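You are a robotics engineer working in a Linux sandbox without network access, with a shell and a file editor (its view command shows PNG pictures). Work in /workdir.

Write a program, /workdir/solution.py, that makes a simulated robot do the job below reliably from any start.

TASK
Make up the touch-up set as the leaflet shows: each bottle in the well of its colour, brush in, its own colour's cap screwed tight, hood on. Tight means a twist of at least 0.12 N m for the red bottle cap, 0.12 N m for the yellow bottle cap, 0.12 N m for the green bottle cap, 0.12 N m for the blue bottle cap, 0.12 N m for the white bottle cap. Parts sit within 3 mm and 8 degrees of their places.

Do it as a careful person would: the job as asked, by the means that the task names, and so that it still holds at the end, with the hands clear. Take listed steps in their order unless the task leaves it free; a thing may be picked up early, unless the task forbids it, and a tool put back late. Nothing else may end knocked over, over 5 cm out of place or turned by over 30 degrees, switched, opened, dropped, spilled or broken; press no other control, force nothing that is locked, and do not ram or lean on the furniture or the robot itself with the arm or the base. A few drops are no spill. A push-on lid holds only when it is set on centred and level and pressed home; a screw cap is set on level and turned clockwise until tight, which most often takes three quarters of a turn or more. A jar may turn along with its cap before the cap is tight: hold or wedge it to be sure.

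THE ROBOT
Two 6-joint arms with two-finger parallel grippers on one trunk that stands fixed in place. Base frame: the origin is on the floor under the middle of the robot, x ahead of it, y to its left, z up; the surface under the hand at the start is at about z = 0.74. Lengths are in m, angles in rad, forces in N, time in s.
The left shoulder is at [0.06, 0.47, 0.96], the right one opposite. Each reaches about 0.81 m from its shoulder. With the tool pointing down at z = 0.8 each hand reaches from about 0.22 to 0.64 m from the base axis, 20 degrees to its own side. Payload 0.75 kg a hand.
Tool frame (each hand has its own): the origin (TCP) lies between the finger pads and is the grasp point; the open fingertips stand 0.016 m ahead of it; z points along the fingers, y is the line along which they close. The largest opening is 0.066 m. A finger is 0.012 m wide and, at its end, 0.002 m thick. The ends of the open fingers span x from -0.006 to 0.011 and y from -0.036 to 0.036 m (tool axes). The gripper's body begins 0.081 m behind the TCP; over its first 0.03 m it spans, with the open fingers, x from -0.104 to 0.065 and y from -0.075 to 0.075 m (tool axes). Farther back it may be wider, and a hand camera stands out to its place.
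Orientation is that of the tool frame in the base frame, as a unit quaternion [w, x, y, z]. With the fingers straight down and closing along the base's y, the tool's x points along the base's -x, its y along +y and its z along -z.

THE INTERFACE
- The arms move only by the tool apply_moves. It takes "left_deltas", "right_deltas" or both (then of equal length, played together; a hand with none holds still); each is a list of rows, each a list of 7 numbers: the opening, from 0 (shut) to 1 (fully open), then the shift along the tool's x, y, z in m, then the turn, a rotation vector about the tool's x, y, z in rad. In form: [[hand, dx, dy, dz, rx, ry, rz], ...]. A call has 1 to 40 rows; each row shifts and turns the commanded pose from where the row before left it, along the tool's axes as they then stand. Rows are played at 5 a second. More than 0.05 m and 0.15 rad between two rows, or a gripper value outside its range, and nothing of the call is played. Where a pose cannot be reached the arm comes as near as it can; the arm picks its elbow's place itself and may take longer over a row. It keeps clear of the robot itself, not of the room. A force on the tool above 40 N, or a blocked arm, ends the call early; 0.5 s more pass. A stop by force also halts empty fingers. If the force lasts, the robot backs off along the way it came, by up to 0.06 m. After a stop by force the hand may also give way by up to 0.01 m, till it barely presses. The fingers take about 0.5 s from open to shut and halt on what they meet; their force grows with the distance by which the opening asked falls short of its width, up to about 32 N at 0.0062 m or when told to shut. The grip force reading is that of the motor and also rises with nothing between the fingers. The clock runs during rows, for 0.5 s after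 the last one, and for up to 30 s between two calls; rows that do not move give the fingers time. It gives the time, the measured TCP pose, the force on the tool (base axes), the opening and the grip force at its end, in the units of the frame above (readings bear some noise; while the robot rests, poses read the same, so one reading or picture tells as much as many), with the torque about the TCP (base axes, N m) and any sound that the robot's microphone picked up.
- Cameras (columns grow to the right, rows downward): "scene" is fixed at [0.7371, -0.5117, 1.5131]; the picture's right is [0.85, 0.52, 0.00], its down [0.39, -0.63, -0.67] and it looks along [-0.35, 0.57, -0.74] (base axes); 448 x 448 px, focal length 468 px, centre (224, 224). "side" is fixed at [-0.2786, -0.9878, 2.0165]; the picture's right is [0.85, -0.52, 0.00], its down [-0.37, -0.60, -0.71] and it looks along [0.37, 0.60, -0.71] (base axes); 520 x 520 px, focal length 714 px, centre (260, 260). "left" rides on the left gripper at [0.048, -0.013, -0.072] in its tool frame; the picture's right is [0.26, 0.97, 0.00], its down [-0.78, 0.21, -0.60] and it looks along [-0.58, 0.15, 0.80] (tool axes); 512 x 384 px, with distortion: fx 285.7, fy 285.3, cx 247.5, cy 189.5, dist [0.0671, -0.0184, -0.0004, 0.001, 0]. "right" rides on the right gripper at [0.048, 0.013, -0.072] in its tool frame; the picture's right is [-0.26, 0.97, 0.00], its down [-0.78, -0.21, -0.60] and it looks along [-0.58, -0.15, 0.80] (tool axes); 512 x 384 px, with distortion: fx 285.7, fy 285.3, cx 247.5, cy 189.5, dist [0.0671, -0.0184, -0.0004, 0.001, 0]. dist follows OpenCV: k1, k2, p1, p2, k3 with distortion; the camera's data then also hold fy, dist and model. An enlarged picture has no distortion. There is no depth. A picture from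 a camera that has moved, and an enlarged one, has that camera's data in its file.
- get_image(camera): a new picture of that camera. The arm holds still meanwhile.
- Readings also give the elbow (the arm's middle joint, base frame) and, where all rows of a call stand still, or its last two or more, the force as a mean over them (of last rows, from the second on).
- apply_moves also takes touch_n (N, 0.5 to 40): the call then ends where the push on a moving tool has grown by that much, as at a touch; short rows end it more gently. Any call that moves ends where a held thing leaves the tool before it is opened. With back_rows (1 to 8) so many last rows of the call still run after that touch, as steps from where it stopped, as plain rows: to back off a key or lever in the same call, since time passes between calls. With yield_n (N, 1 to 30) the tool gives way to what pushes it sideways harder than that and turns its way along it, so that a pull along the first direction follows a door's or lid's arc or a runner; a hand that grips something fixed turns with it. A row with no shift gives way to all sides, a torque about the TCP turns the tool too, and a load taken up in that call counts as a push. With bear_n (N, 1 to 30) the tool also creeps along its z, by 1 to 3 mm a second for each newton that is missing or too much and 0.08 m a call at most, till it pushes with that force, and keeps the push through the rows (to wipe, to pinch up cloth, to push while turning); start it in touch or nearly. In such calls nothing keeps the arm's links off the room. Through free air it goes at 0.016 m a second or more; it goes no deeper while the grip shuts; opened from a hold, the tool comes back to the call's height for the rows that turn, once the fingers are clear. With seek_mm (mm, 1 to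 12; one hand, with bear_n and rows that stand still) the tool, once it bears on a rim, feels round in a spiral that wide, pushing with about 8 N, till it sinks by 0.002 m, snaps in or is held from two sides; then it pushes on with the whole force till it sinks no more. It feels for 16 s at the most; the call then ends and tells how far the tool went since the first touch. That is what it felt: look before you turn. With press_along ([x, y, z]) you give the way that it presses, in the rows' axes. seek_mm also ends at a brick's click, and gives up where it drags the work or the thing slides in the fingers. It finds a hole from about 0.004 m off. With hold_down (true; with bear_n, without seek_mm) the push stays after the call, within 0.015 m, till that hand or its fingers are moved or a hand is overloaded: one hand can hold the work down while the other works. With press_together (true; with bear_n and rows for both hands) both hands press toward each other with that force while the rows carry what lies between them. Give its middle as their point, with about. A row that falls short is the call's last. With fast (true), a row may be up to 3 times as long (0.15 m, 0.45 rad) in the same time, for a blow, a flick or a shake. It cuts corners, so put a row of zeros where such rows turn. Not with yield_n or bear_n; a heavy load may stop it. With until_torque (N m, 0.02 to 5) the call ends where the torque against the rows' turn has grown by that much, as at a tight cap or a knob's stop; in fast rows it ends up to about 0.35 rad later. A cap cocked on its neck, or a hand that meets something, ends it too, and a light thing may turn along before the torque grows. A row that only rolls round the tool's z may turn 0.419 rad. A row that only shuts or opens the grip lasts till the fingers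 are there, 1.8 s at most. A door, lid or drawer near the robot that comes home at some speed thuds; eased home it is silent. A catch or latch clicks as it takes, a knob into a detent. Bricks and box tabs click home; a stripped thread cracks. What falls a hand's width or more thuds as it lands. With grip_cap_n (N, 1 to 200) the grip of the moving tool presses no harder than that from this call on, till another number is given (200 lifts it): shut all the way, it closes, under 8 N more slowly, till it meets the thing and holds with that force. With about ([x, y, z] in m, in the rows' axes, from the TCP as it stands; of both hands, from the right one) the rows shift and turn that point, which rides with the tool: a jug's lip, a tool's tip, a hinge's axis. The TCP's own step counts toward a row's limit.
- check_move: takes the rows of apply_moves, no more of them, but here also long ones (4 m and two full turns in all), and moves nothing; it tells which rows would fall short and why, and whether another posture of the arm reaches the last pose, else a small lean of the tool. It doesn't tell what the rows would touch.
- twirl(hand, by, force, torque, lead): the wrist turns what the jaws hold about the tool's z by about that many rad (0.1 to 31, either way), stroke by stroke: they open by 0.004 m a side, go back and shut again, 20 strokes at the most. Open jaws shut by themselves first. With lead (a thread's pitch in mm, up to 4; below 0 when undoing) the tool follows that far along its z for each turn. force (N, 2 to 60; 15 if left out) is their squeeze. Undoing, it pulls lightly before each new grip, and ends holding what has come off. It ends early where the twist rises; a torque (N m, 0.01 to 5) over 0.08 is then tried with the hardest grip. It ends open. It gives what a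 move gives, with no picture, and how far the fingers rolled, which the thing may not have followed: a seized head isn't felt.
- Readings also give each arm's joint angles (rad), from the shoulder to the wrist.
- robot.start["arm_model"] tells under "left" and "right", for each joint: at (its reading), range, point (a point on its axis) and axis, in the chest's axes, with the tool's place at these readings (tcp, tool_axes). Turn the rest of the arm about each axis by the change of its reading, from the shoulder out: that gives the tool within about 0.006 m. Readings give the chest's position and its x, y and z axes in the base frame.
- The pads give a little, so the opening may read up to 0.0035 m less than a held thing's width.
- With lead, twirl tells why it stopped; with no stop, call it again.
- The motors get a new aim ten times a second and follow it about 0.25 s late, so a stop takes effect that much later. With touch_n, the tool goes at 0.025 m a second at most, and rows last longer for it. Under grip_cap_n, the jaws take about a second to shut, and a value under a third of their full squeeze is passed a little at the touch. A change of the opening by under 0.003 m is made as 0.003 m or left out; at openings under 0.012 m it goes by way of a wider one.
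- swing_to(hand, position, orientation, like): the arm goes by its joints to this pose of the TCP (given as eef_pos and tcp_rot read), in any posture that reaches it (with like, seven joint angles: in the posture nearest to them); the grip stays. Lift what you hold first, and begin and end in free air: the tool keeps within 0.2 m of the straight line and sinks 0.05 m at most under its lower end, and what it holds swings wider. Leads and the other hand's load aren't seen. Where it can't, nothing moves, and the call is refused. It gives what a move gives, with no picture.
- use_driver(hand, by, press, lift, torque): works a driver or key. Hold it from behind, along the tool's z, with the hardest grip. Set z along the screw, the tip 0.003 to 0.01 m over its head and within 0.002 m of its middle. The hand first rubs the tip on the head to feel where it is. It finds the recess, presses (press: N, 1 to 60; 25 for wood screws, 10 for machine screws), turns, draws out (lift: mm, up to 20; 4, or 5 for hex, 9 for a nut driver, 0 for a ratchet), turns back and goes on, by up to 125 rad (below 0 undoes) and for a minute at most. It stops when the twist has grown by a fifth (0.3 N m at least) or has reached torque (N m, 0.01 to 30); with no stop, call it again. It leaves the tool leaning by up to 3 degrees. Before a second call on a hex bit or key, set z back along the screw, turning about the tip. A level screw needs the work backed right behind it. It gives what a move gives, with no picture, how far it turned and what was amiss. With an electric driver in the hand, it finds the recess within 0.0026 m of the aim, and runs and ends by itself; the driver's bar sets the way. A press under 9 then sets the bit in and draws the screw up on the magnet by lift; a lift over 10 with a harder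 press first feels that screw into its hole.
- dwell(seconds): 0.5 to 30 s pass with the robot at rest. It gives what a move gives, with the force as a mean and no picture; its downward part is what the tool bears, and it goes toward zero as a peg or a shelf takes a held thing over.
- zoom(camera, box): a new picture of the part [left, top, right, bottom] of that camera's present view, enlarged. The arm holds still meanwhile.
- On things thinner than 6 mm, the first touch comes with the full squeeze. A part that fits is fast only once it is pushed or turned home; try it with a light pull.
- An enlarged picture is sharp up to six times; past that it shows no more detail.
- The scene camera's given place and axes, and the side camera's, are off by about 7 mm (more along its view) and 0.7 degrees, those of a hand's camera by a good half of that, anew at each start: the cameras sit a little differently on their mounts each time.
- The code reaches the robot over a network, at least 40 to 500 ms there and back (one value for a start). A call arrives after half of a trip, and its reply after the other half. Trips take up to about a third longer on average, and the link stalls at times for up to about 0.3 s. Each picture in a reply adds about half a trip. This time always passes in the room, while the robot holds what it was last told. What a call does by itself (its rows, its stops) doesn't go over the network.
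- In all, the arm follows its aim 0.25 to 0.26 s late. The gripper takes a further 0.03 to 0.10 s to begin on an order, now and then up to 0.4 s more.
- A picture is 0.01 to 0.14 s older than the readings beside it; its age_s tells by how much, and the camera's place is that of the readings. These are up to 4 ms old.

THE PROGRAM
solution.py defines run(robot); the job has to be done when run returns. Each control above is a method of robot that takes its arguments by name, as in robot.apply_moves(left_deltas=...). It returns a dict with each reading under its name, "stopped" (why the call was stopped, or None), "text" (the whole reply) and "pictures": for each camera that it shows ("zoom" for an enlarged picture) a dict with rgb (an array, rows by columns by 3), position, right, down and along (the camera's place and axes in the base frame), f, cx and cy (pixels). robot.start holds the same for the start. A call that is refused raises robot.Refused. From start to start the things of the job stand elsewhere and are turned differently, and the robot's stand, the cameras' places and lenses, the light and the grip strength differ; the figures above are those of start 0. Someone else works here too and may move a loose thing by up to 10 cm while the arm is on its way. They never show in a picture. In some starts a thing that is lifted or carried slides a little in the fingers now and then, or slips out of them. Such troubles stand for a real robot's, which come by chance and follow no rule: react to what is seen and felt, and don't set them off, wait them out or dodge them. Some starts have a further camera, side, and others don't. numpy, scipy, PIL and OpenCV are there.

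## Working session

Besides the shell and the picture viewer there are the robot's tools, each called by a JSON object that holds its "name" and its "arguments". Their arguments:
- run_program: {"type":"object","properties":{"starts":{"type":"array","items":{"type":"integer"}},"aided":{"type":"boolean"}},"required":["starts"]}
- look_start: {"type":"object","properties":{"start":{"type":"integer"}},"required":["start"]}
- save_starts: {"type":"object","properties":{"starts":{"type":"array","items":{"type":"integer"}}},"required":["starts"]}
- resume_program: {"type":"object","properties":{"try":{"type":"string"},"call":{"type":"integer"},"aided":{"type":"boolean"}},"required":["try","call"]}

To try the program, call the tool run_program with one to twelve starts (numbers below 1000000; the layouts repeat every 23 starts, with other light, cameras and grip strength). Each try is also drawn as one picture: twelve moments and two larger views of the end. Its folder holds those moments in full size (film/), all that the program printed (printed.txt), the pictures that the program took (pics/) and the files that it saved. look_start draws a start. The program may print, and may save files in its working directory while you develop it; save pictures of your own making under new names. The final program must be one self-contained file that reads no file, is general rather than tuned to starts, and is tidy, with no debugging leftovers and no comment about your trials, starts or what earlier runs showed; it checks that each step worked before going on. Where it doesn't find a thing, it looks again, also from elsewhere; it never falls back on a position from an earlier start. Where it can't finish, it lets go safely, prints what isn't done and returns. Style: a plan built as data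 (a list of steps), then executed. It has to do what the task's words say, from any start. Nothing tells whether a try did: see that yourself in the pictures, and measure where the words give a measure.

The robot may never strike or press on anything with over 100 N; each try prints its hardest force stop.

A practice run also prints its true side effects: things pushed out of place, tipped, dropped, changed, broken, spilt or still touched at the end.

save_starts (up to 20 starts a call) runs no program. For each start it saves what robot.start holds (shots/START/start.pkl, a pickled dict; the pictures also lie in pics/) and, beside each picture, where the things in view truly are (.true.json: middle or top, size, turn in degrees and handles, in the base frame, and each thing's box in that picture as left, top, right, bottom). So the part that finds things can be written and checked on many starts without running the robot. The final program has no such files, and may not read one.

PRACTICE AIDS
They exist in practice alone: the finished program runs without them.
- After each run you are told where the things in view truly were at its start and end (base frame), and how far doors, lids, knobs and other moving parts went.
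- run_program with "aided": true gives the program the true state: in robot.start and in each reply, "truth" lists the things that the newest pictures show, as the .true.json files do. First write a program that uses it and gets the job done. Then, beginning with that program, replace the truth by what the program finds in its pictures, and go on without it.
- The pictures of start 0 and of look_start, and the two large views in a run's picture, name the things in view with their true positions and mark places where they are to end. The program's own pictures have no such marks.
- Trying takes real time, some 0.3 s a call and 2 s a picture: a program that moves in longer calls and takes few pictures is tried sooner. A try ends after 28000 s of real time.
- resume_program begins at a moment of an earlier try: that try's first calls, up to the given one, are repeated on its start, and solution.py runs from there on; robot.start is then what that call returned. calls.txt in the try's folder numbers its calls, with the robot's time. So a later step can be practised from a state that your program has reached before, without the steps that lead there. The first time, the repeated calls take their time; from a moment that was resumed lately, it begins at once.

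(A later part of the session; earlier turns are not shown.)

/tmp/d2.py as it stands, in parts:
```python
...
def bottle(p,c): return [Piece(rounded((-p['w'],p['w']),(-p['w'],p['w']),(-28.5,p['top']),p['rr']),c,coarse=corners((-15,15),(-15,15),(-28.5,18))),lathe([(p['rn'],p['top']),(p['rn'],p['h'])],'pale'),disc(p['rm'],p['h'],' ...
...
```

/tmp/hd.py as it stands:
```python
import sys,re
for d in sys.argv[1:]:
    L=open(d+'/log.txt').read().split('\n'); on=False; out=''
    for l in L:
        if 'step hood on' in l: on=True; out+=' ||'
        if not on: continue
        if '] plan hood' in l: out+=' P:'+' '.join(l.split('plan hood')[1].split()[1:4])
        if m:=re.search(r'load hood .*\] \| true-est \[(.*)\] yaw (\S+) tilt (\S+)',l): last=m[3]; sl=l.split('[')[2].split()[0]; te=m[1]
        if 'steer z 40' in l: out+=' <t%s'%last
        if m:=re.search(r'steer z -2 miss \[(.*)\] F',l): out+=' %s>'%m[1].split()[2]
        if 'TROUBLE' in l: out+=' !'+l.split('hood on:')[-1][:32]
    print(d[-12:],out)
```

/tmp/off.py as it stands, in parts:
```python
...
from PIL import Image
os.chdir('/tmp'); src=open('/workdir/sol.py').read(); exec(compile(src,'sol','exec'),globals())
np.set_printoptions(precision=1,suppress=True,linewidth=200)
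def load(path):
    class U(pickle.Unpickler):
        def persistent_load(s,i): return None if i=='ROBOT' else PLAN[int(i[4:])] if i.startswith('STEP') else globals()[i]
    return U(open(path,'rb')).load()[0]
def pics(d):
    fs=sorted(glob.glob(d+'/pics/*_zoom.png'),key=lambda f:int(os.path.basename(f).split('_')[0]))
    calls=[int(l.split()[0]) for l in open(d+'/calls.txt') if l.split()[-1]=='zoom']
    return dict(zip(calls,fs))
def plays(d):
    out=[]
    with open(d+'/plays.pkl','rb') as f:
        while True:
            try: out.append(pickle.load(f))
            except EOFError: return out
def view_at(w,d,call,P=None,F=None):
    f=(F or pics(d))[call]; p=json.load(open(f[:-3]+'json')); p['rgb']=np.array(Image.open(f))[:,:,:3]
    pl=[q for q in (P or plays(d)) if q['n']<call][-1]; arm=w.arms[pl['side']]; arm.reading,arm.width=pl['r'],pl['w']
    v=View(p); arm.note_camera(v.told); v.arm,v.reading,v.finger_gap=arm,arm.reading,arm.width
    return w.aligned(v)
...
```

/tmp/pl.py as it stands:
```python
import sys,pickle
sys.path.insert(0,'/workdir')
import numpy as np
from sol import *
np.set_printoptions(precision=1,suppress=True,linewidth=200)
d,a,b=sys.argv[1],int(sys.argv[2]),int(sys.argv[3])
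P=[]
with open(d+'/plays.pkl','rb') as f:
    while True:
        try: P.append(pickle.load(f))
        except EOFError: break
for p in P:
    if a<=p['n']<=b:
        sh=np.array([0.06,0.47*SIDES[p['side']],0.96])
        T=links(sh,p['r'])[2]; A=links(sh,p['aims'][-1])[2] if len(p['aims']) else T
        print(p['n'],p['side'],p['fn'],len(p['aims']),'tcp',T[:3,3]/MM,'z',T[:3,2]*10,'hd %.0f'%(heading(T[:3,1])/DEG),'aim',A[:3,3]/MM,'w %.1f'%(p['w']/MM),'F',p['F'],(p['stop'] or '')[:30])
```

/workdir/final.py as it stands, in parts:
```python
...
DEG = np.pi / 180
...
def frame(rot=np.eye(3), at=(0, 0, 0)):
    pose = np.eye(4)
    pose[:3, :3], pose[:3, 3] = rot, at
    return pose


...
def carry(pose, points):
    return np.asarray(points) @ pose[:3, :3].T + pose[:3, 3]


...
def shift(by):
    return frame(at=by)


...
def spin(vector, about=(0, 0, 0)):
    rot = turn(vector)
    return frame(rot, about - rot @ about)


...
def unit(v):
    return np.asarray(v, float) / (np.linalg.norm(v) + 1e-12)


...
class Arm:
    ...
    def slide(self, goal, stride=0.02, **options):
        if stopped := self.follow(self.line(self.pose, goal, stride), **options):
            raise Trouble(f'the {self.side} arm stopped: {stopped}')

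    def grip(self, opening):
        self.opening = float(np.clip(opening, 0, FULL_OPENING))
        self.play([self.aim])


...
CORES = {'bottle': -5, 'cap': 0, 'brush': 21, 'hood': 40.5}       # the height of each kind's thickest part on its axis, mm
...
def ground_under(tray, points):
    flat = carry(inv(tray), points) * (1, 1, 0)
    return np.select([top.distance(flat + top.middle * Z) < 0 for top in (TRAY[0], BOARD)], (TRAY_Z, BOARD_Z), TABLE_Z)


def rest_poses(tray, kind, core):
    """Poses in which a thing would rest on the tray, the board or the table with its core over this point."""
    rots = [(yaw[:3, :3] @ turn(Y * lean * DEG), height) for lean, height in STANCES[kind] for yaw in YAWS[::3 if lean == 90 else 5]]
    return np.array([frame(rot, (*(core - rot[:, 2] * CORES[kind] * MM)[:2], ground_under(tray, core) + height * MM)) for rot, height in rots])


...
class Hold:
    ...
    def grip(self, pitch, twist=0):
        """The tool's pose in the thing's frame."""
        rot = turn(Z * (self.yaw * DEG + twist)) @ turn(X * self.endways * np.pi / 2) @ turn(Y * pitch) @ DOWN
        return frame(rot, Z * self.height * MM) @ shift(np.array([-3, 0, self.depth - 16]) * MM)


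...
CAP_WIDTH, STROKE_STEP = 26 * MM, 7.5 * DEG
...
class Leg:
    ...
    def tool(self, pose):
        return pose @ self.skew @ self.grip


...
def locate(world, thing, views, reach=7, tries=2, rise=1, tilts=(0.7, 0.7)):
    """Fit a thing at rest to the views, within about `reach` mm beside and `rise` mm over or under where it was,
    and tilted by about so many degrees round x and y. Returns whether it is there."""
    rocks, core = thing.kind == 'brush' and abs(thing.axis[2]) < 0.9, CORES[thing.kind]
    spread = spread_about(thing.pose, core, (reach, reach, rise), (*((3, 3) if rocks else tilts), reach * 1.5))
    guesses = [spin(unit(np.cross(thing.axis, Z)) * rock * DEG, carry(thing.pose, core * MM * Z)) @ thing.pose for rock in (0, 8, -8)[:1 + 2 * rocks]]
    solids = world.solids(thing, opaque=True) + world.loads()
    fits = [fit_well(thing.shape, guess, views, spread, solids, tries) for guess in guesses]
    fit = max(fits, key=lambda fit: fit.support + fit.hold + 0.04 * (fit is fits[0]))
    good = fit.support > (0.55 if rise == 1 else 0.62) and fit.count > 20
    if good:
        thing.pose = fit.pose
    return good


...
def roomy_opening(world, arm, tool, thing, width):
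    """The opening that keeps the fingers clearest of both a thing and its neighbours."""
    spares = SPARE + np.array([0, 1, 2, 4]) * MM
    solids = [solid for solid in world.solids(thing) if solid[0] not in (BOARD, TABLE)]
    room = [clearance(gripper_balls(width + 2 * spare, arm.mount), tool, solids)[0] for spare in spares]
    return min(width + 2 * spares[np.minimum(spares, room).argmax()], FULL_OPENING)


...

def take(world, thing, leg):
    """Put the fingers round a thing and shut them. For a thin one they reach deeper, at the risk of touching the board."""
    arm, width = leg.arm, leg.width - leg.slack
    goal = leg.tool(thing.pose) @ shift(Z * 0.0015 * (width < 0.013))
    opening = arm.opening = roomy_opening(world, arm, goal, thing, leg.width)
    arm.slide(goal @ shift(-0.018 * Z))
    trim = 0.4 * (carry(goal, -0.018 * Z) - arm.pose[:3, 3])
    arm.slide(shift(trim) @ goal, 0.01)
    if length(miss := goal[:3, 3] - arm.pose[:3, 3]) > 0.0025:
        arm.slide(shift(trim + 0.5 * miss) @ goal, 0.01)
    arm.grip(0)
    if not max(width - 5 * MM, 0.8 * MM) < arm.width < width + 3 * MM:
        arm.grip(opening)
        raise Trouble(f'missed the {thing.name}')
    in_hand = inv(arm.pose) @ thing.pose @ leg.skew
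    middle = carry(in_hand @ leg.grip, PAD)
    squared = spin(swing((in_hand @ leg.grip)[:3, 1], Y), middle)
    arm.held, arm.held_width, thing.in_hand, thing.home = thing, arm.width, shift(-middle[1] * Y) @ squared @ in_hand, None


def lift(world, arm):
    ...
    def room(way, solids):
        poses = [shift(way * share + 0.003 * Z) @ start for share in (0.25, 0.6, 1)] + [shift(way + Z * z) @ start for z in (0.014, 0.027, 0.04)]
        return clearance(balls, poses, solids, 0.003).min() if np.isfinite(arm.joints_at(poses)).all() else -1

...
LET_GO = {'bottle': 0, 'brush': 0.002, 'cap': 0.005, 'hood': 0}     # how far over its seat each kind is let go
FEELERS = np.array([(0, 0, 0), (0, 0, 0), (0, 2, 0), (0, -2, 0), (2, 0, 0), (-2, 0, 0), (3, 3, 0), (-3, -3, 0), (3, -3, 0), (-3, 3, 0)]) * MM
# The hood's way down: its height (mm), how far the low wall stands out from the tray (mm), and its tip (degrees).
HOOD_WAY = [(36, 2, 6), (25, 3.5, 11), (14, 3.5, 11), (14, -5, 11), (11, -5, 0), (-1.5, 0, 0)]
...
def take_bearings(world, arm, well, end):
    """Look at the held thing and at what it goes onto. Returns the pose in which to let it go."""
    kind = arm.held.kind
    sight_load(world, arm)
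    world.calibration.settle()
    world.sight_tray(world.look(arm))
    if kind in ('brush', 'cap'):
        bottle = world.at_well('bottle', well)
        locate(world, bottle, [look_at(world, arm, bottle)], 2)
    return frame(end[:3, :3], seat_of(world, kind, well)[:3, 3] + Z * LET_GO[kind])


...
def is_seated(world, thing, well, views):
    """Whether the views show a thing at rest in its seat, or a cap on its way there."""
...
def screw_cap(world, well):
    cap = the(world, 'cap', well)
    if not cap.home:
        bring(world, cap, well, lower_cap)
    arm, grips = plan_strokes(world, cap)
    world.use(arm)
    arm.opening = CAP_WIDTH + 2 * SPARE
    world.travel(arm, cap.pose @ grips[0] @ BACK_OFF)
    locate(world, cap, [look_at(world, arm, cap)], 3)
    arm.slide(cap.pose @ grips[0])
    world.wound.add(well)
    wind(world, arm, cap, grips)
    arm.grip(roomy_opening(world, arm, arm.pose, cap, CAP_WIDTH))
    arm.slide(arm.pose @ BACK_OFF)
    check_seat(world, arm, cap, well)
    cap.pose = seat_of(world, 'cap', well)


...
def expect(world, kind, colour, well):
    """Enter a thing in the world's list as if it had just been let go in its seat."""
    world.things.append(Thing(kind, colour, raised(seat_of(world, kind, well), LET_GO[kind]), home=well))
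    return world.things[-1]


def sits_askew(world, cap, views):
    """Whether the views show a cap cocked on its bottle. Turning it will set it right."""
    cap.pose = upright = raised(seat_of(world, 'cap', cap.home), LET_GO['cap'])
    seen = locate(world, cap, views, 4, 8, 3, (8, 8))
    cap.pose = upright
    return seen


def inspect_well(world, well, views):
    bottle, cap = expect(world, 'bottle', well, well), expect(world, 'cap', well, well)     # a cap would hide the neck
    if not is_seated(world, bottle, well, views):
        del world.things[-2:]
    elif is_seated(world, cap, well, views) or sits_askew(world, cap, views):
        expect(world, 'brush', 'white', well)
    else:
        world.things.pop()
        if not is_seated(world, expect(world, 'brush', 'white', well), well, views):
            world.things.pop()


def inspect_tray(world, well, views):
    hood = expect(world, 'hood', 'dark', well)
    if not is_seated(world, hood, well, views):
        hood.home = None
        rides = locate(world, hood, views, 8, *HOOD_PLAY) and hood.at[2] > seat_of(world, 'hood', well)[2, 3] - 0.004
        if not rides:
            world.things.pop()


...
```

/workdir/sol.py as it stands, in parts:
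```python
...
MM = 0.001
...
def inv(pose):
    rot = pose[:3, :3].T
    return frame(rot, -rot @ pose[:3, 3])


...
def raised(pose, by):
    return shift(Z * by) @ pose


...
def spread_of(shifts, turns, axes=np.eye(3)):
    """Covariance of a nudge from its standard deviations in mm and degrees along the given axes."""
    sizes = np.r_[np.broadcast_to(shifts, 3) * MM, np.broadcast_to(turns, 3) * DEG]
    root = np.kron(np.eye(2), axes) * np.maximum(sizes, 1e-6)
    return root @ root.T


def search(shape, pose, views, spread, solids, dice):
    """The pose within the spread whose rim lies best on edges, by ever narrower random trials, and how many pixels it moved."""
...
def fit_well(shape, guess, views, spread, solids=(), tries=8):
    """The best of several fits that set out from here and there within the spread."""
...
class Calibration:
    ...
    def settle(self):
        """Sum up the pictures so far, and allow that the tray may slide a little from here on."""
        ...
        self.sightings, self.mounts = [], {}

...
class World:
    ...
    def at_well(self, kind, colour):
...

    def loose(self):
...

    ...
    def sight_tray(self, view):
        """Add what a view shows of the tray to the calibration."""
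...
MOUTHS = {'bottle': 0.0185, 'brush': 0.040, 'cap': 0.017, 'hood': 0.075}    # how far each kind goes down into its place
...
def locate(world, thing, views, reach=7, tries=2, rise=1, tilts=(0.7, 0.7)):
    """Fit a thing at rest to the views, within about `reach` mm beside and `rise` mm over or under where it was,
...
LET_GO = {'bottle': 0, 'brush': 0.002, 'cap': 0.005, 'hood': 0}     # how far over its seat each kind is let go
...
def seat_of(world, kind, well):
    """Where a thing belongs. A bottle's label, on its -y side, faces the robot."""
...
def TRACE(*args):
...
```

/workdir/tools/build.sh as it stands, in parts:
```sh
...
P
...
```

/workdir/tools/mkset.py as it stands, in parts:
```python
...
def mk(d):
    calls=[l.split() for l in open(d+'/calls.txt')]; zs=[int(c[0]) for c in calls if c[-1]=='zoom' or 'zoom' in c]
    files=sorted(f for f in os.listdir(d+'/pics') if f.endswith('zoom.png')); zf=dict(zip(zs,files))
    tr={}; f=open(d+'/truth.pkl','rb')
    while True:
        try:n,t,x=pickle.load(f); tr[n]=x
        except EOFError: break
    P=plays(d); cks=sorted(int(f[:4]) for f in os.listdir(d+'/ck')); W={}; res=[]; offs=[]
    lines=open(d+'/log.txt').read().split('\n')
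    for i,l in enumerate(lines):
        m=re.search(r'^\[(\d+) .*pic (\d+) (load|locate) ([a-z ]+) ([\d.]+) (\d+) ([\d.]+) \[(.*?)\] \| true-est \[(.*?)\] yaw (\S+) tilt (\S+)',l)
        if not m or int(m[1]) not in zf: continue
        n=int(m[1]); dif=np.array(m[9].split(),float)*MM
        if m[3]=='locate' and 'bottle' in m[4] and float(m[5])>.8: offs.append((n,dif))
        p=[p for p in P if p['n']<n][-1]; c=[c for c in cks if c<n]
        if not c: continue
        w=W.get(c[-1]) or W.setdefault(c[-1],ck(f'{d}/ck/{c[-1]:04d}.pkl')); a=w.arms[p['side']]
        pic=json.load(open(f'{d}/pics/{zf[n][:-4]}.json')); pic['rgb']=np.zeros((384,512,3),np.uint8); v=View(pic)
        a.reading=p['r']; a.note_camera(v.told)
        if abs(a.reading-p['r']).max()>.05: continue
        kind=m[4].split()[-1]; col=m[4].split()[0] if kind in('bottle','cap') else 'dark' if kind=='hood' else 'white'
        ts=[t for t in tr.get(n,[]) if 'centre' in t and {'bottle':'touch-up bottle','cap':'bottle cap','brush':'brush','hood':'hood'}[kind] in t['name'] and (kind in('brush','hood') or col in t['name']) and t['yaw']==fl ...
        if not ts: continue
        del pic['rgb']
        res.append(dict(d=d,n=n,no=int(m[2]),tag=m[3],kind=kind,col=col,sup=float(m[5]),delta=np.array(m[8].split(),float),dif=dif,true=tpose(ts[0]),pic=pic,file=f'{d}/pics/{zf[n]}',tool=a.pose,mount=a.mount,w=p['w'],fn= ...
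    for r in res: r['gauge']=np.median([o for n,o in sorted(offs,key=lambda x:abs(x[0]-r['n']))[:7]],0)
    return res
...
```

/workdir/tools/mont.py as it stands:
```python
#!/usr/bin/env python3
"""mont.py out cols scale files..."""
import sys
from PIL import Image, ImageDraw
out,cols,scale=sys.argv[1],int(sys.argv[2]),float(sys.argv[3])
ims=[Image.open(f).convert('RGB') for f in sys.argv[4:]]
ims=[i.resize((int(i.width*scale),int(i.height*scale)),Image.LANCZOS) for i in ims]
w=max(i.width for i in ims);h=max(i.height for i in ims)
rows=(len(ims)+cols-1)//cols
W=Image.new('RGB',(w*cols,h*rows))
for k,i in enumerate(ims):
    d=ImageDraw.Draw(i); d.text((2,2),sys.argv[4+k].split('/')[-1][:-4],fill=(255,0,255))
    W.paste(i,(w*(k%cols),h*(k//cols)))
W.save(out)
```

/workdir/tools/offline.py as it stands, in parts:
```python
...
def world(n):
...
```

View /tmp/m.png

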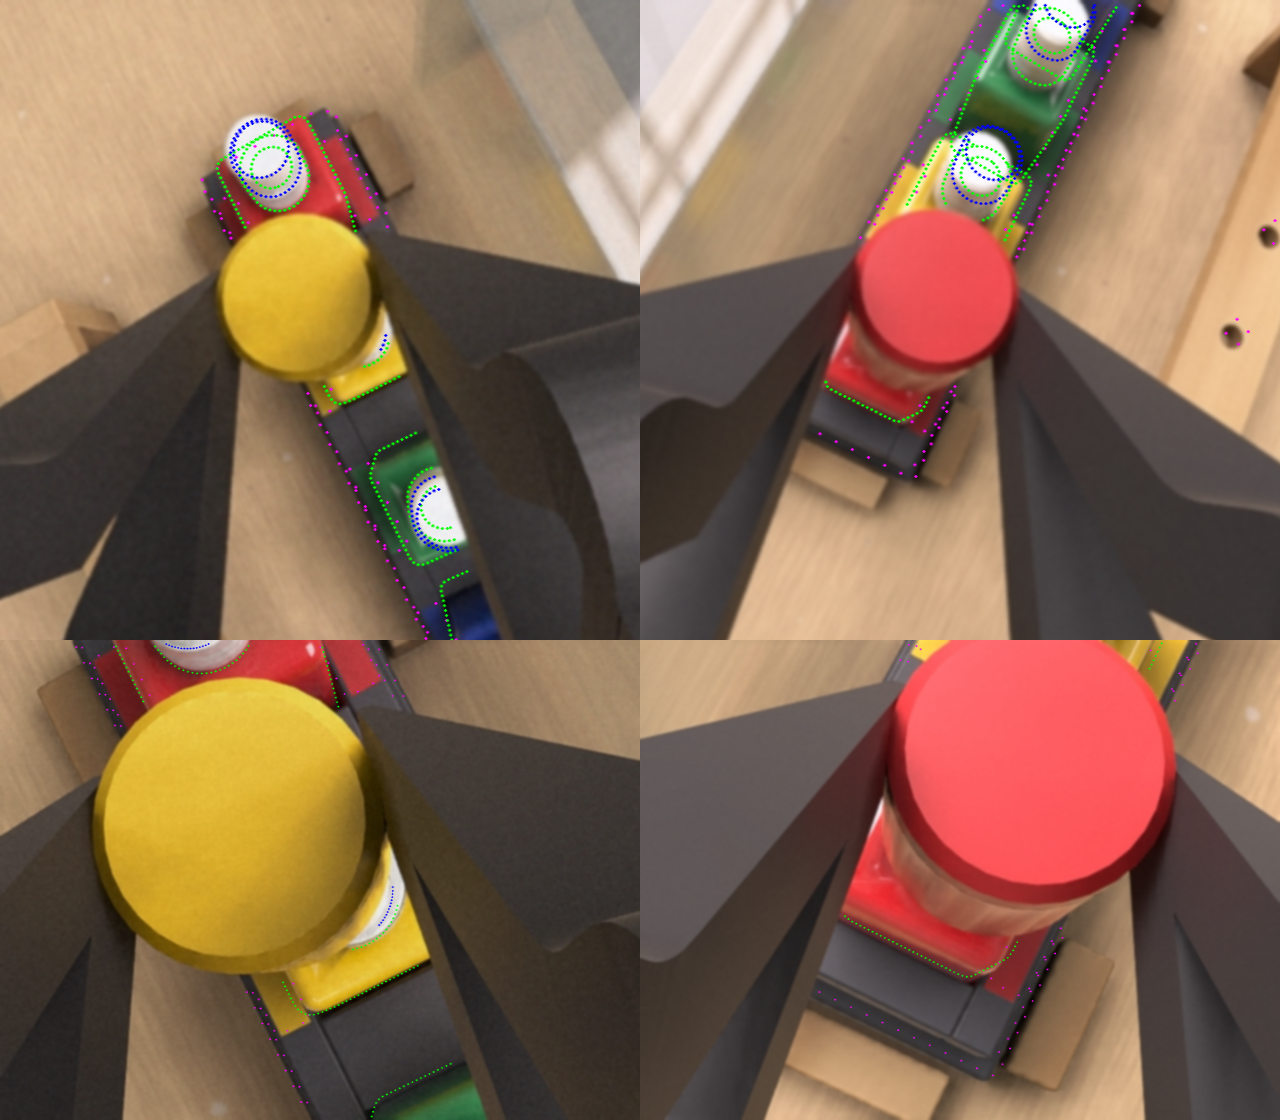

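```bash
cd /workdir; cat > /tmp/o2.py <<'P'
exec(open('/tmp/off.py').read())
for d in sys.argv[1:]:
    d='/workdir/'+d; P,F=plays(d),pics(d); L=open(d+'/log.txt').read().split('\n'); ck=None
    for i,l in enumerate(L):
        if '] step ' in l: ck=int(l[1:].split()[0]); first=True; words=l.split('step ')[1]
        m=re.search(r'^\[(\d+) .*locate (\w+) bottle (\S+) (\d+) (\S+) \[(.*)\]',l)
        if m and first and ('cap' in words or 'brush' in words) and ' tray ' in L[i-1] and ' load ' in L[i-2]:
            first=False; call=int(m[1]); col=m[2]; kind='cap' if 'cap' in words else 'brush'
            w,_=load(d+'/ck/%04d.pkl'%ck); th=next(t for t in w.loose() if t.kind==kind and (kind=='brush' or t.colour==col))
            v=view_at(w,d,call-2,P,F); arm=v.arm
            shape=th.shape if th.colour!='white' else replace(th,colour='shaded').shape
            seat=seat_of(w,kind,col); guess=raised(seat,MOUTHS[kind]+.025+LET_GO[kind])
            fit=fit_well(shape,guess,[v],spread_of(3,2),tries=3); th.in_hand=inv(v.tool)@fit.pose; arm.held=th
            v=view_at(w,d,call-1,P,F); w.calibration.settle(); w.sight_tray(v); good=len(w.calibration.sightings)
            v=view_at(w,d,call,P,F); b=w.at_well('bottle',col); old=b.pose; nom=seat_of(w,'bottle',col); res=[]
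            for start,reach in ((old,2),(nom,2),(nom,1.2)):
                b.pose=start; ok=locate(w,b,[v],reach); res.append('%s%s'%('+' if ok else '-',((b.at-nom[:3,3])/MM)[:2].round(1)))
            nxt=[x for x in L[i+1:i+5] if 'steer' in x]; first_ok=len(nxt)>2 and int(re.search(r'steer z (-?\d+)',nxt[2])[1])<10
            print(d[-3:],call,kind,col[:3],'tray',good,'n',m[4],'stale',((old[:3,3]-nom[:3,3])/MM)[:2].round(1),*res,'' if first_ok else 'RETRY',flush=True)
P
(python3 /tmp/o2.py runs/048_start33[1-6] > /tmp/o2a.txt 2>&1 & python3 /tmp/o2.py runs/048_start33[7-9] runs/048_start34* > /tmp/o2b.txt 2>&1; wait); cat /tmp/o2a.txt /tmp/o2b.txt | sed 's/  */ /g;s/\[ /[/g' > /tmp/o2.txt; wc -l /tmp/o2.txt; grep -c "tray 0" /tmp/o2.txt; grep "RETRY\|^342\|Error" /tmp/o2.txt; python3 - <<'P'
import re,numpy as np
R=[]
for l in open('/tmp/o2.txt'):
    v=[np.array(x.split(),float) for x in re.findall(r'\[(.*?)\]',l)]
    if len(v)==4: R.append((l,v))
for l,v in R:
    if 'RETRY' not in l and not l.startswith('342') and (np.linalg.norm(v[1]-v[2])>1.5 or np.linalg.norm(v[3]-v[2])>1.2): print('DIFF',l.strip())
P
```

```text
122 /tmp/o2.txt
64
336 387 cap gre tray 1 n 11 stale [-0. 0.2] -[-0. 0.2] -[0. 0.] -[0. 0.] RETRY
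338 366 cap blu tray 0 n 55 stale [0.2 -1.3] +[-1. 2.2] +[-1.1 2.1] +[-1.1 2.1] RETRY
342 206 brush gre tray 0 n 103 stale [0.6 2.3] +[-2.8 2.4] +[-2.8 2.3] +[-2.6 2.2] 
342 225 brush blu tray 0 n 88 stale [-1.2 1.9] +[-0.7 0.6] +[-0.9 0.4] +[-0.8 0.4] 
342 244 brush yel tray 0 n 93 stale [-0.6 -0.4] +[-3.2 1.9] +[-3.2 1.9] +[-2.9 1.8] 
342 276 brush whi tray 0 n 94 stale [-0.3 0.1] +[-2.4 1. ] +[-2.3 0.9] +[-2.1 0.8] 
342 307 brush red tray 0 n 109 stale [1.4 1.8] +[-2.5 3.1] +[-2.4 3.1] +[-2.2 2.9] 
342 384 cap blu tray 0 n 52 stale [-1.3 1. ] +[0.3 0.6] +[0.2 0.4] +[0.2 0.4] 
342 452 cap yel tray 1 n 33 stale [-2.6 2.8] -[-2.6 2.8] -[0. 0.] -[0. 0.] RETRY
342 583 cap whi tray 1 n 55 stale [-2.7 2.5] +[-0. 0.8] +[-0.1 0.6] +[-0.1 0.6] 
342 648 cap red tray 0 n 19 stale [-2.2 4.6] -[-2.2 4.6] -[0. 0.] -[0. 0.] RETRY
342 776 cap gre tray 1 n 0 stale [-0.9 2.3] -[-0.9 2.3] -[0. 0.] -[0. 0.] 
342 847 cap yel tray 1 n 15 stale [0.6 -0.3] -[0.6 -0.3] -[0. 0.] -[0. 0.] 
342 913 cap red tray 0 n 44 stale [2.4 -1.2] +[-0.2 0.5] +[-0.3 0.5] +[-0.2 0.5] 
DIFF 333 556 cap whi tray 0 n 21 stale [1. 2.4] +[0.2 1.5] -[0. 0.] +[0.2 1.5]
DIFF 334 280 cap gre tray 1 n 0 stale [1.2 -2. ] -[1.2 -2. ] -[0. 0.] -[0. 0.]
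DIFF 335 486 cap whi tray 1 n 8 stale [2.5 0.1] -[2.5 0.1] -[0. 0.] -[0. 0.]
DIFF 335 547 cap red tray 0 n 0 stale [-1.3 -0.8] -[-1.3 -0.8] -[0. 0.] -[0. 0.]
DIFF 336 533 cap yel tray 1 n 23 stale [0.5 0.5] +[-2.9 -0.7] +[-0.1 -0.8] +[-0.1 -0.7]
DIFF 337 435 cap blu tray 1 n 11 stale [1.8 0.3] -[1.8 0.3] -[0. 0.] -[0. 0.]
DIFF 337 579 cap whi tray 1 n 8 stale [-1.7 -1.7] -[-1.7 -1.7] -[0. 0.] -[0. 0.]
DIFF 338 445 cap yel tray 0 n 28 stale [-0.2 -1.8] +[-1.2 -2.8] +[-1.2 -2.8] -[0. 0.]
DIFF 339 315 cap gre tray 1 n 0 stale [-1.6 2.1] -[-1.6 2.1] -[0. 0.] -[0. 0.]
DIFF 339 579 cap red tray 1 n 14 stale [1.5 1.4] -[1.5 1.4] -[0. 0.] -[0. 0.]
DIFF 341 457 cap yel tray 1 n 28 stale [2.3 0.2] -[2.3 0.2] -[0. 0.] -[0. 0.]
```

```bash
cd /workdir; awk '/step red bottle/{f=1} /step a brush/{f=0} f' runs/048_start336/log.txt | grep -v "^\[[0-9 ]*s cpu[0-9]*\]     \|fixed\|orient\|find " | grep -v "tray [01]\." | cut -c1-140 | head -50; grep -h "STOPPED\|SOUND\|REFUSED" runs/048_*/log.txt | cut -c1-160 | sed 's/^\[[^]]*\]//' | sort | uniq -c; python3 /tmp/hd.py runs/048_* 2>&1 | cut -c1-200 | head -30
```

```text
[160 329s cpu54] step red bottle into its well
[160 329s cpu54] plan red bottle 10.0 left w30 tilt0>0 to [0.31 0.33 0.78] checks 3
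[160 329s cpu59] plan brush 13.8 left w16 tilt13>0 to [0.448 0.229 0.76 ] checks 172
[160 329s cpu64] plan brush 16.1 left w16 tilt15>8 to [0.388 0.274 0.76 ] checks 157
[160 329s cpu64] plan red bottle 10.4 left w30 tilt0>0 to [0.481 0.129 0.792] checks 4
[163 347s cpu64] pic 46 locate red bottle 0.93 160 0.93 [-0.3  0.7 -0.4 -0.1 -0.1 -3. ] | untold
[165 351s cpu64] at grip [-1.2  0.8  0.1  0.  -0.1  0.1]
[166 353s cpu64] take red bottle width 29.3 of 30.0 open 46
[169 359s cpu64] pic 47 load red bottle 0.82 138 1 [-0.2  0.6  3.2  0.2 -0.5  0.2] | untold
[171 362s cpu64] steer z 24 miss [-2.9 -0.4 -1.2] F [-1.   0.3  1.3]
[172 364s cpu64] steer z 11 miss [-1.1 -0.9 -0.5] F [-5.1  3.4  1.6]
[173 365s cpu65] steer z -1 miss [-0.8 -0.   1.9] F [-1.2  0.4  6.5]
[176 368s cpu65] pic 49 locate red bottle 0.21 121 0.19 [-4.2  4.4  0.2 -0.1 -0.   1.6] | untold
[182 384s cpu65] pic 50 locate red bottle 0.21 235 0.18 [-0.9  2.2  0.  -0.1 -0.  -0.5] | untold
[182 384s cpu65] TROUBLE red bottle into its well: the red bottle is not in its place
[188 400s cpu65] pic 51 locate red bottle 0.33 45 0.20 [ 0.3  1.5 -0.  -0.  -0.   3.9] | untold
[246 523s cpu89] survey tray [479.2  29.5 782. ] 0.03 missing []
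[246 523s cpu89] step red bottle into its well
[246 523s cpu89] plan red bottle 10.2 left w30 tilt0>0 to [0.315 0.325 0.767] checks 5
[246 523s cpu95] plan brush 13.0 left w16 tilt1>0 to [0.469 0.25  0.76 ] checks 193
[246 523s cpu101] plan brush 13.0 left w16 tilt1>0 to [0.409 0.265 0.76 ] checks 169
[246 523s cpu102] plan red bottle 23.5 left w30 tilt45>45 to [0.307 0.329 0.78 ] | left w30 tilt0>0 to [0.479 0.13  0.792] checks 5
[248 543s cpu102] pic 74 locate red bottle 1.00 140 1.00 [-1.1 -0.1 -0.4 -0.2 -0.   0. ] | untold
[250 546s cpu102] at grip [-0.4 -1.2  0.2 -0.4  0.1  0.1]
[251 548s cpu102] take red bottle width 29.3 of 30.0 open 46
[254 556s cpu102] pic 75 load red bottle 0.84 147 1 [-0.2  0.5 -1.   0.3  0.1  0.2] | untold
[256 559s cpu102] down [-1.4  0.8  0.2  0.2  0.1 -0.2]
[258 562s cpu102] plan red bottle 10.1 left w30 tilt0>0 to [0.479 0.13  0.792] checks 4
[260 567s cpu103] pic 76 locate red bottle 0.91 158 0.87 [ 1.9 -1.1 -0.2 -0.1 -0.1  0.6] | untold
[262 570s cpu103] at grip [ 0.3 -0.8 -0.2  0.  -0.2  0.3]
[263 572s cpu103] take red bottle width 29.5 of 30.0 open 46
[266 577s cpu103] pic 77 load red bottle 0.74 137 1 [-0.8  0.2 -0.7  0.7 -0.5  0. ] | untold
[268 582s cpu104] steer z 24 miss [-1.1 -0.3 -1.6] F [-1.2  0.6  0.9]
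[269 583s cpu104] steer z 11 miss [-1.3 -0.6 -1.3] F [ 1.4 -0.7  2.7]
[270 584s cpu104] steer z -1 miss [-0.4 -1.4  2.5] F [ 0.1 -0.1  6.8]
[273 588s cpu104] pic 79 locate red bottle 0.96 122 0.96 [ 0.2 -0.7 -0.1 -0.1 -0.1 -0.1] | untold
      2  STOPPED apply_moves stopped in row 4 (left hand): the held thing left the tool; the commanded pose is now the measured one
Traceback (most recent call last):
  File "/tmp/hd.py", line 9, in <module>
    if 'steer z 40' in l: out+=' <t%s'%last
                                       ^^^^
NameError: name 'last' is not defined. Did you mean: 'list'?
```

```bash
cd /workdir; grep "^\[1[67][0-9] \|^\[246 " runs/048_start336/log.txt | grep "tray\|red bottle N" | cut -c1-140; python3 /tmp/pl.py runs/048_start336 165 178 | cut -c1-200; python3 tools/mont.py /tmp/m.png 3 0.8 runs/048_start336/tr/{0046,0047,0048,0049,0050,0051}.jpg
```

```text
[170 359s cpu64] pic 48 tray 1.00 24 1.00
[246 523s cpu89] survey tray [479.2  29.5 782. ] 0.03 missing []
[246 523s cpu89]     red bottle None [497. 228. 767.] axis [0.07 1.   0.  ] untold
165 left ['follow', 'slide', 'take'] 3 tcp [363.5 203.5 799.8] z [  0.   -0.3 -10. ] hd 66 aim [362.1 202.  801.9] w 47.1 F [ 1.5 -1.3  2.7] 
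166 left ['grip', 'take', 'fetch'] 1 tcp [362.6 204.3 798.1] z [  0.   -0.3 -10. ] hd 66 aim [362.1 202.  801.9] w 29.3 F [1.2 0.8 6. ] 
167 left ['follow', 'slide', 'lift'] 4 tcp [363.1 202.  837.6] z [ -0.   -0.3 -10. ] hd 66 aim [368.  196.2 858.3] w 29.3 F [ 0.4  0.2 -4.2] 
168 left ['follow', 'travel', 'bring'] 19 tcp [483.  130.3 853.4] z [ -0.   -0.4 -10. ] hd -178 aim [487.4 128.9 862.9] w 29.3 F [-9.2  6.4 -1.7] 
171 left ['follow', 'slide', 'steer'] 3 tcp [482.5 130.9 836.1] z [ -0.1  -0.5 -10. ] hd -178 aim [486.4 131.  842.2] w 29.3 F [-1.   0.3  1.3] 
172 left ['follow', 'slide', 'steer'] 3 tcp [485.6 130.7 823.8] z [ -0.1  -0.5 -10. ] hd -178 aim [491.3 129.6 832.3] w 29.3 F [-5.1  3.4  1.6] 
173 left ['follow', 'slide', 'steer'] 3 tcp [485.8 131.5 814.2] z [ -0.   -0.4 -10. ] hd -178 aim [488.7 131.7 816.9] w 29.3 F [-1.2  0.4  6.5] 
174 left ['grip', 'release', 'bring'] 1 tcp [489.7 132.5 814.5] z [  0.1  -0.5 -10. ] hd -178 aim [488.7 131.7 816.9] w 46.5 F [-0.1  0.8  4.4] 
175 left ['follow', 'slide', 'release'] 4 tcp [488.5 132.4 859.3] z [  0.1  -0.5 -10. ] hd -178 aim [494.  127.3 892.6] w 47.3 F [ 0.4 -0.1 -3.6] 
177 left ['follow', 'travel', 'approach'] 24 tcp [480.9 142.1 904.3] z [ 0.8 -1.7 -9.8] hd 31 aim [484.3 141.4 930.9] w 65.9 F [ 8.9 -5.8 -1.1] 
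```

View /tmp/m.png

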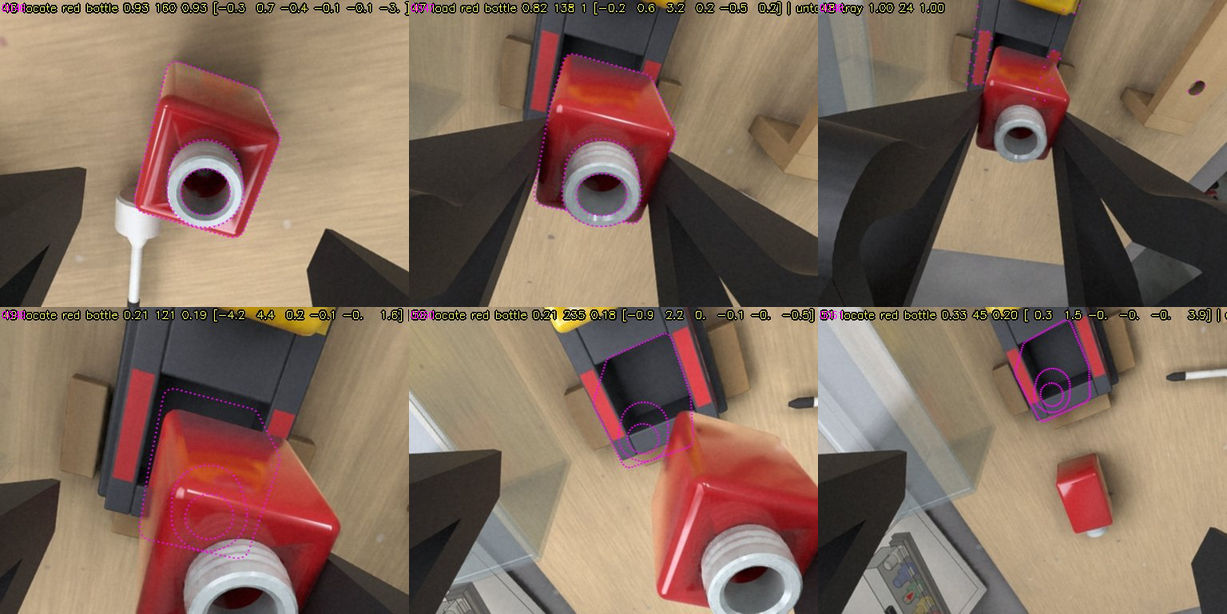

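```bash
cd /workdir; python3 - <<'P'
def sub(p,*pairs):
    s=open(p).read()
    for a,b in pairs:
        assert a in s,(p,a); s=s.replace(a,b)
    open(p,'w').write(s)
sub('src/80_hands.py',
('''def take(world, thing, leg):
    """Put the fingers round a thing and shut them. For a thin one they reach deeper, at the risk of touching the board."""
    arm, width = leg.arm, leg.width - leg.slack
    goal = leg.tool(thing.pose) @ shift(Z * 0.0015 * (width < 0.013))
    opening = arm.opening = roomy_opening(world, arm, goal, thing, leg.width)
''','''def reach_round(world, arm, goal, thing, width):
    """Put the open fingers round a thing, making up for what the arm trails on its way in."""
    arm.opening = roomy_opening(world, arm, goal, thing, width)
'''),
('''    arm.grip(0)
    TRACE('take', None''','''

def take(world, thing, leg):
    """Take hold of a thing. For a thin one the fingers reach deeper, at the risk of touching the board."""
    arm, width = leg.arm, leg.width - leg.slack
    reach_round(world, arm, leg.tool(thing.pose) @ shift(Z * 0.0015 * (width < 0.013)), thing, leg.width)
    opening = arm.opening
    arm.grip(0)
    TRACE('take', None'''),
("""    guesses = [spin(unit(np.cross(thing.axis, Z)) * rock * DEG, carry(thing.pose, core * MM * Z)) @ thing.pose for rock in (0, 8, -8)[:1 + 2 * rocks]]
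""","""    across, pivot = unit(np.cross(thing.axis, Z)), carry(thing.pose, core * MM * Z)
    guesses = [spin(across * rock * DEG, pivot) @ thing.pose for rock in ((0, 8, -8) if rocks else (0,))]
"""),
("""        poses = [shift(way * share + 0.003 * Z) @ start for share in (0.25, 0.6, 1)] + [shift(way + Z * z) @ start for z in (0.014, 0.027, 0.04)]
""","""        steps = [way * share + 0.003 * Z for share in (0.25, 0.6, 1)] + [way + Z * z for z in (0.014, 0.027, 0.04)]
        poses = [shift(step) @ start for step in steps]
"""))
sub('src/62_finding.py',
("""    return np.array([frame(rot, (*(core - rot[:, 2] * CORES[kind] * MM)[:2], ground_under(tray, core) + height * MM)) for rot, height in rots])
""","""    ground = ground_under(tray, core)
    return np.array([frame(rot, (*(core - rot[:, 2] * CORES[kind] * MM)[:2], ground + height * MM)) for rot, height in rots])
"""))
sub('src/90_job.py',
("""FEELERS = np.array([(0, 0, 0), (0, 0, 0), (0, 2, 0), (0, -2, 0), (2, 0, 0), (-2, 0, 0), (3, 3, 0), (-3, -3, 0), (3, -3, 0), (-3, 3, 0)]) * MM
""","""FEELERS = [(X * x + Y * y) * MM for x, y in ((0, 0), (0, 0), (0, 2), (0, -2), (2, 0), (-2, 0), (3, 3), (-3, -3), (3, -3), (-3, 3))]
"""),
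("""        bottle = world.at_well('bottle', well)
        locate(world, bottle, [look_at""","""        bottle = world.at_well('bottle', well)
        bottle.pose = seat_of(world, 'bottle', well)
        locate(world, bottle, [look_at"""),
("""    arm.slide(cap.pose @ grips[0])
    world.wound""","""    reach_round(world, arm, cap.pose @ grips[0], cap, CAP_WIDTH)
    world.wound"""),
("""    bottle, cap = expect(world, 'bottle', well, well), expect(world, 'cap', well, well)     # a cap would hide the neck
    if not is_seated(world, bottle, well, views):
        del world.things[-2:]
    elif is_seated(world, cap, well, views) or sits_askew(world, cap, views):
        expect(world, 'brush', 'white', well)
    else:
        world.things.pop()
        if not is_seated(world, expect(world, 'brush', 'white', well), well, views):
            world.things.pop()
""","""    bottle, cap = expect(world, 'bottle', well, well), expect(world, 'cap', well, well)
    stands = is_seated(world, bottle, well, views)          # by its body alone, as a cap would hide the neck
    if is_seated(world, cap, well, views) or sits_askew(world, cap, views):
        expect(world, 'brush', 'white', well)
        return
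    world.things.remove(cap)
    if not stands and not is_seated(world, bottle, well, views):
        world.things.remove(bottle)
    elif not is_seated(world, brush := expect(world, 'brush', 'white', well), well, views):
        world.things.remove(brush)
"""),
("""        if not rides:
            world.things.pop()""","""        if not rides:
            world.things.remove(hood)"""))
P
tools/build.sh; python3 tools/unused.py; sed -n '/^def reach_round/,/^def lift/p' final.py; grep -h "hood" runs/048_*/log.txt | grep "locate\|TROUBLE" | awk '{print $7,$8,$9}' | tr '\n' ';' | cut -c1-900; for d in runs/048_*; do echo -n "${d: -3}: "; awk '/step hood/{f=1} f' $d/log.txt | grep "steer z -[12]" | sed 's/.*miss//;s/F.*//' | tr '\n' ' '; echo; done
```

```text
unused def run 2192
default never given sees grow
default never given route margin
default never given best_views most
longest 140 0
def reach_round(world, arm, goal, thing, width):
    """Put the open fingers round a thing, making up for what the arm trails on its way in."""
    arm.opening = roomy_opening(world, arm, goal, thing, width)
    arm.slide(goal @ shift(-0.018 * Z))
    trim = 0.4 * (carry(goal, -0.018 * Z) - arm.pose[:3, 3])
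    arm.slide(shift(trim) @ goal, 0.01)
    if length(miss := goal[:3, 3] - arm.pose[:3, 3]) > 0.0025:
        arm.slide(shift(trim + 0.5 * miss) @ goal, 0.01)


def take(world, thing, leg):
    """Take hold of a thing. For a thin one the fingers reach deeper, at the risk of touching the board."""
    arm, width = leg.arm, leg.width - leg.slack
    reach_round(world, arm, leg.tool(thing.pose) @ shift(Z * 0.0015 * (width < 0.013)), thing, leg.width)
    opening = arm.opening
    arm.grip(0)
    if not max(width - 5 * MM, 0.8 * MM) < arm.width < width + 3 * MM:
        arm.grip(opening)
        raise Trouble(f'missed the {thing.name}')
    in_hand = inv(arm.pose) @ thing.pose @ leg.skew
    middle = carry(in_hand @ leg.grip, PAD)
    squared = spin(swing((in_hand @ leg.grip)[:3, 1], Y), middle)
    arm.held, arm.held_width, thing.in_hand, thing.home = thing, arm.width, shift(-middle[1] * Y) @ squared @ in_hand, None


def lift(world, arm):
hood 1.00 119;hood 0.79 298;hood 1.00 121;hood 0.86 320;hood 1.00 112;hood 0.88 320;hood 1.00 111;hood 0.94 320;hood 1.00 107;hood 0.85 320;hood 1.00 119;hood 1.00 320;hood 1.00 117;hood 1.00 112;hood 1.00 320;hood 1.00 112;hood 0.91 320;hood 1.00 111;hood 1.00 320;hood 1.00 120;hood 0.86 320;hood 1.00 126;hood 0.83 320;hood 1.00 118;hood 0.79 320;
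331:  [-0.   0.5  2.9]  
332:  [0.6 0.5 2.1]  
333:  [-0.2 -0.9  3.1]  
334:  [-0.7  0.8  1.7]  
335:  [-0.8 -0.5  2.5]  
336:  [-1.9 -1.2  1.9]  
337:  [0.2 0.1 9.8]  
338:  [-0.9 -2.6  1.7]  
339:  [-0.7  1.   2.7]  
340:  [-0.2  0.8  2.1]  
341:  [ 0.8 -1.5  2.1]  
342:  [-0.2 -0.9  1.9]  
```

```bash
cd /workdir; cp -r src /tmp/src_049; tools/build.sh tools/trace.py
```

```text
(no output)
```

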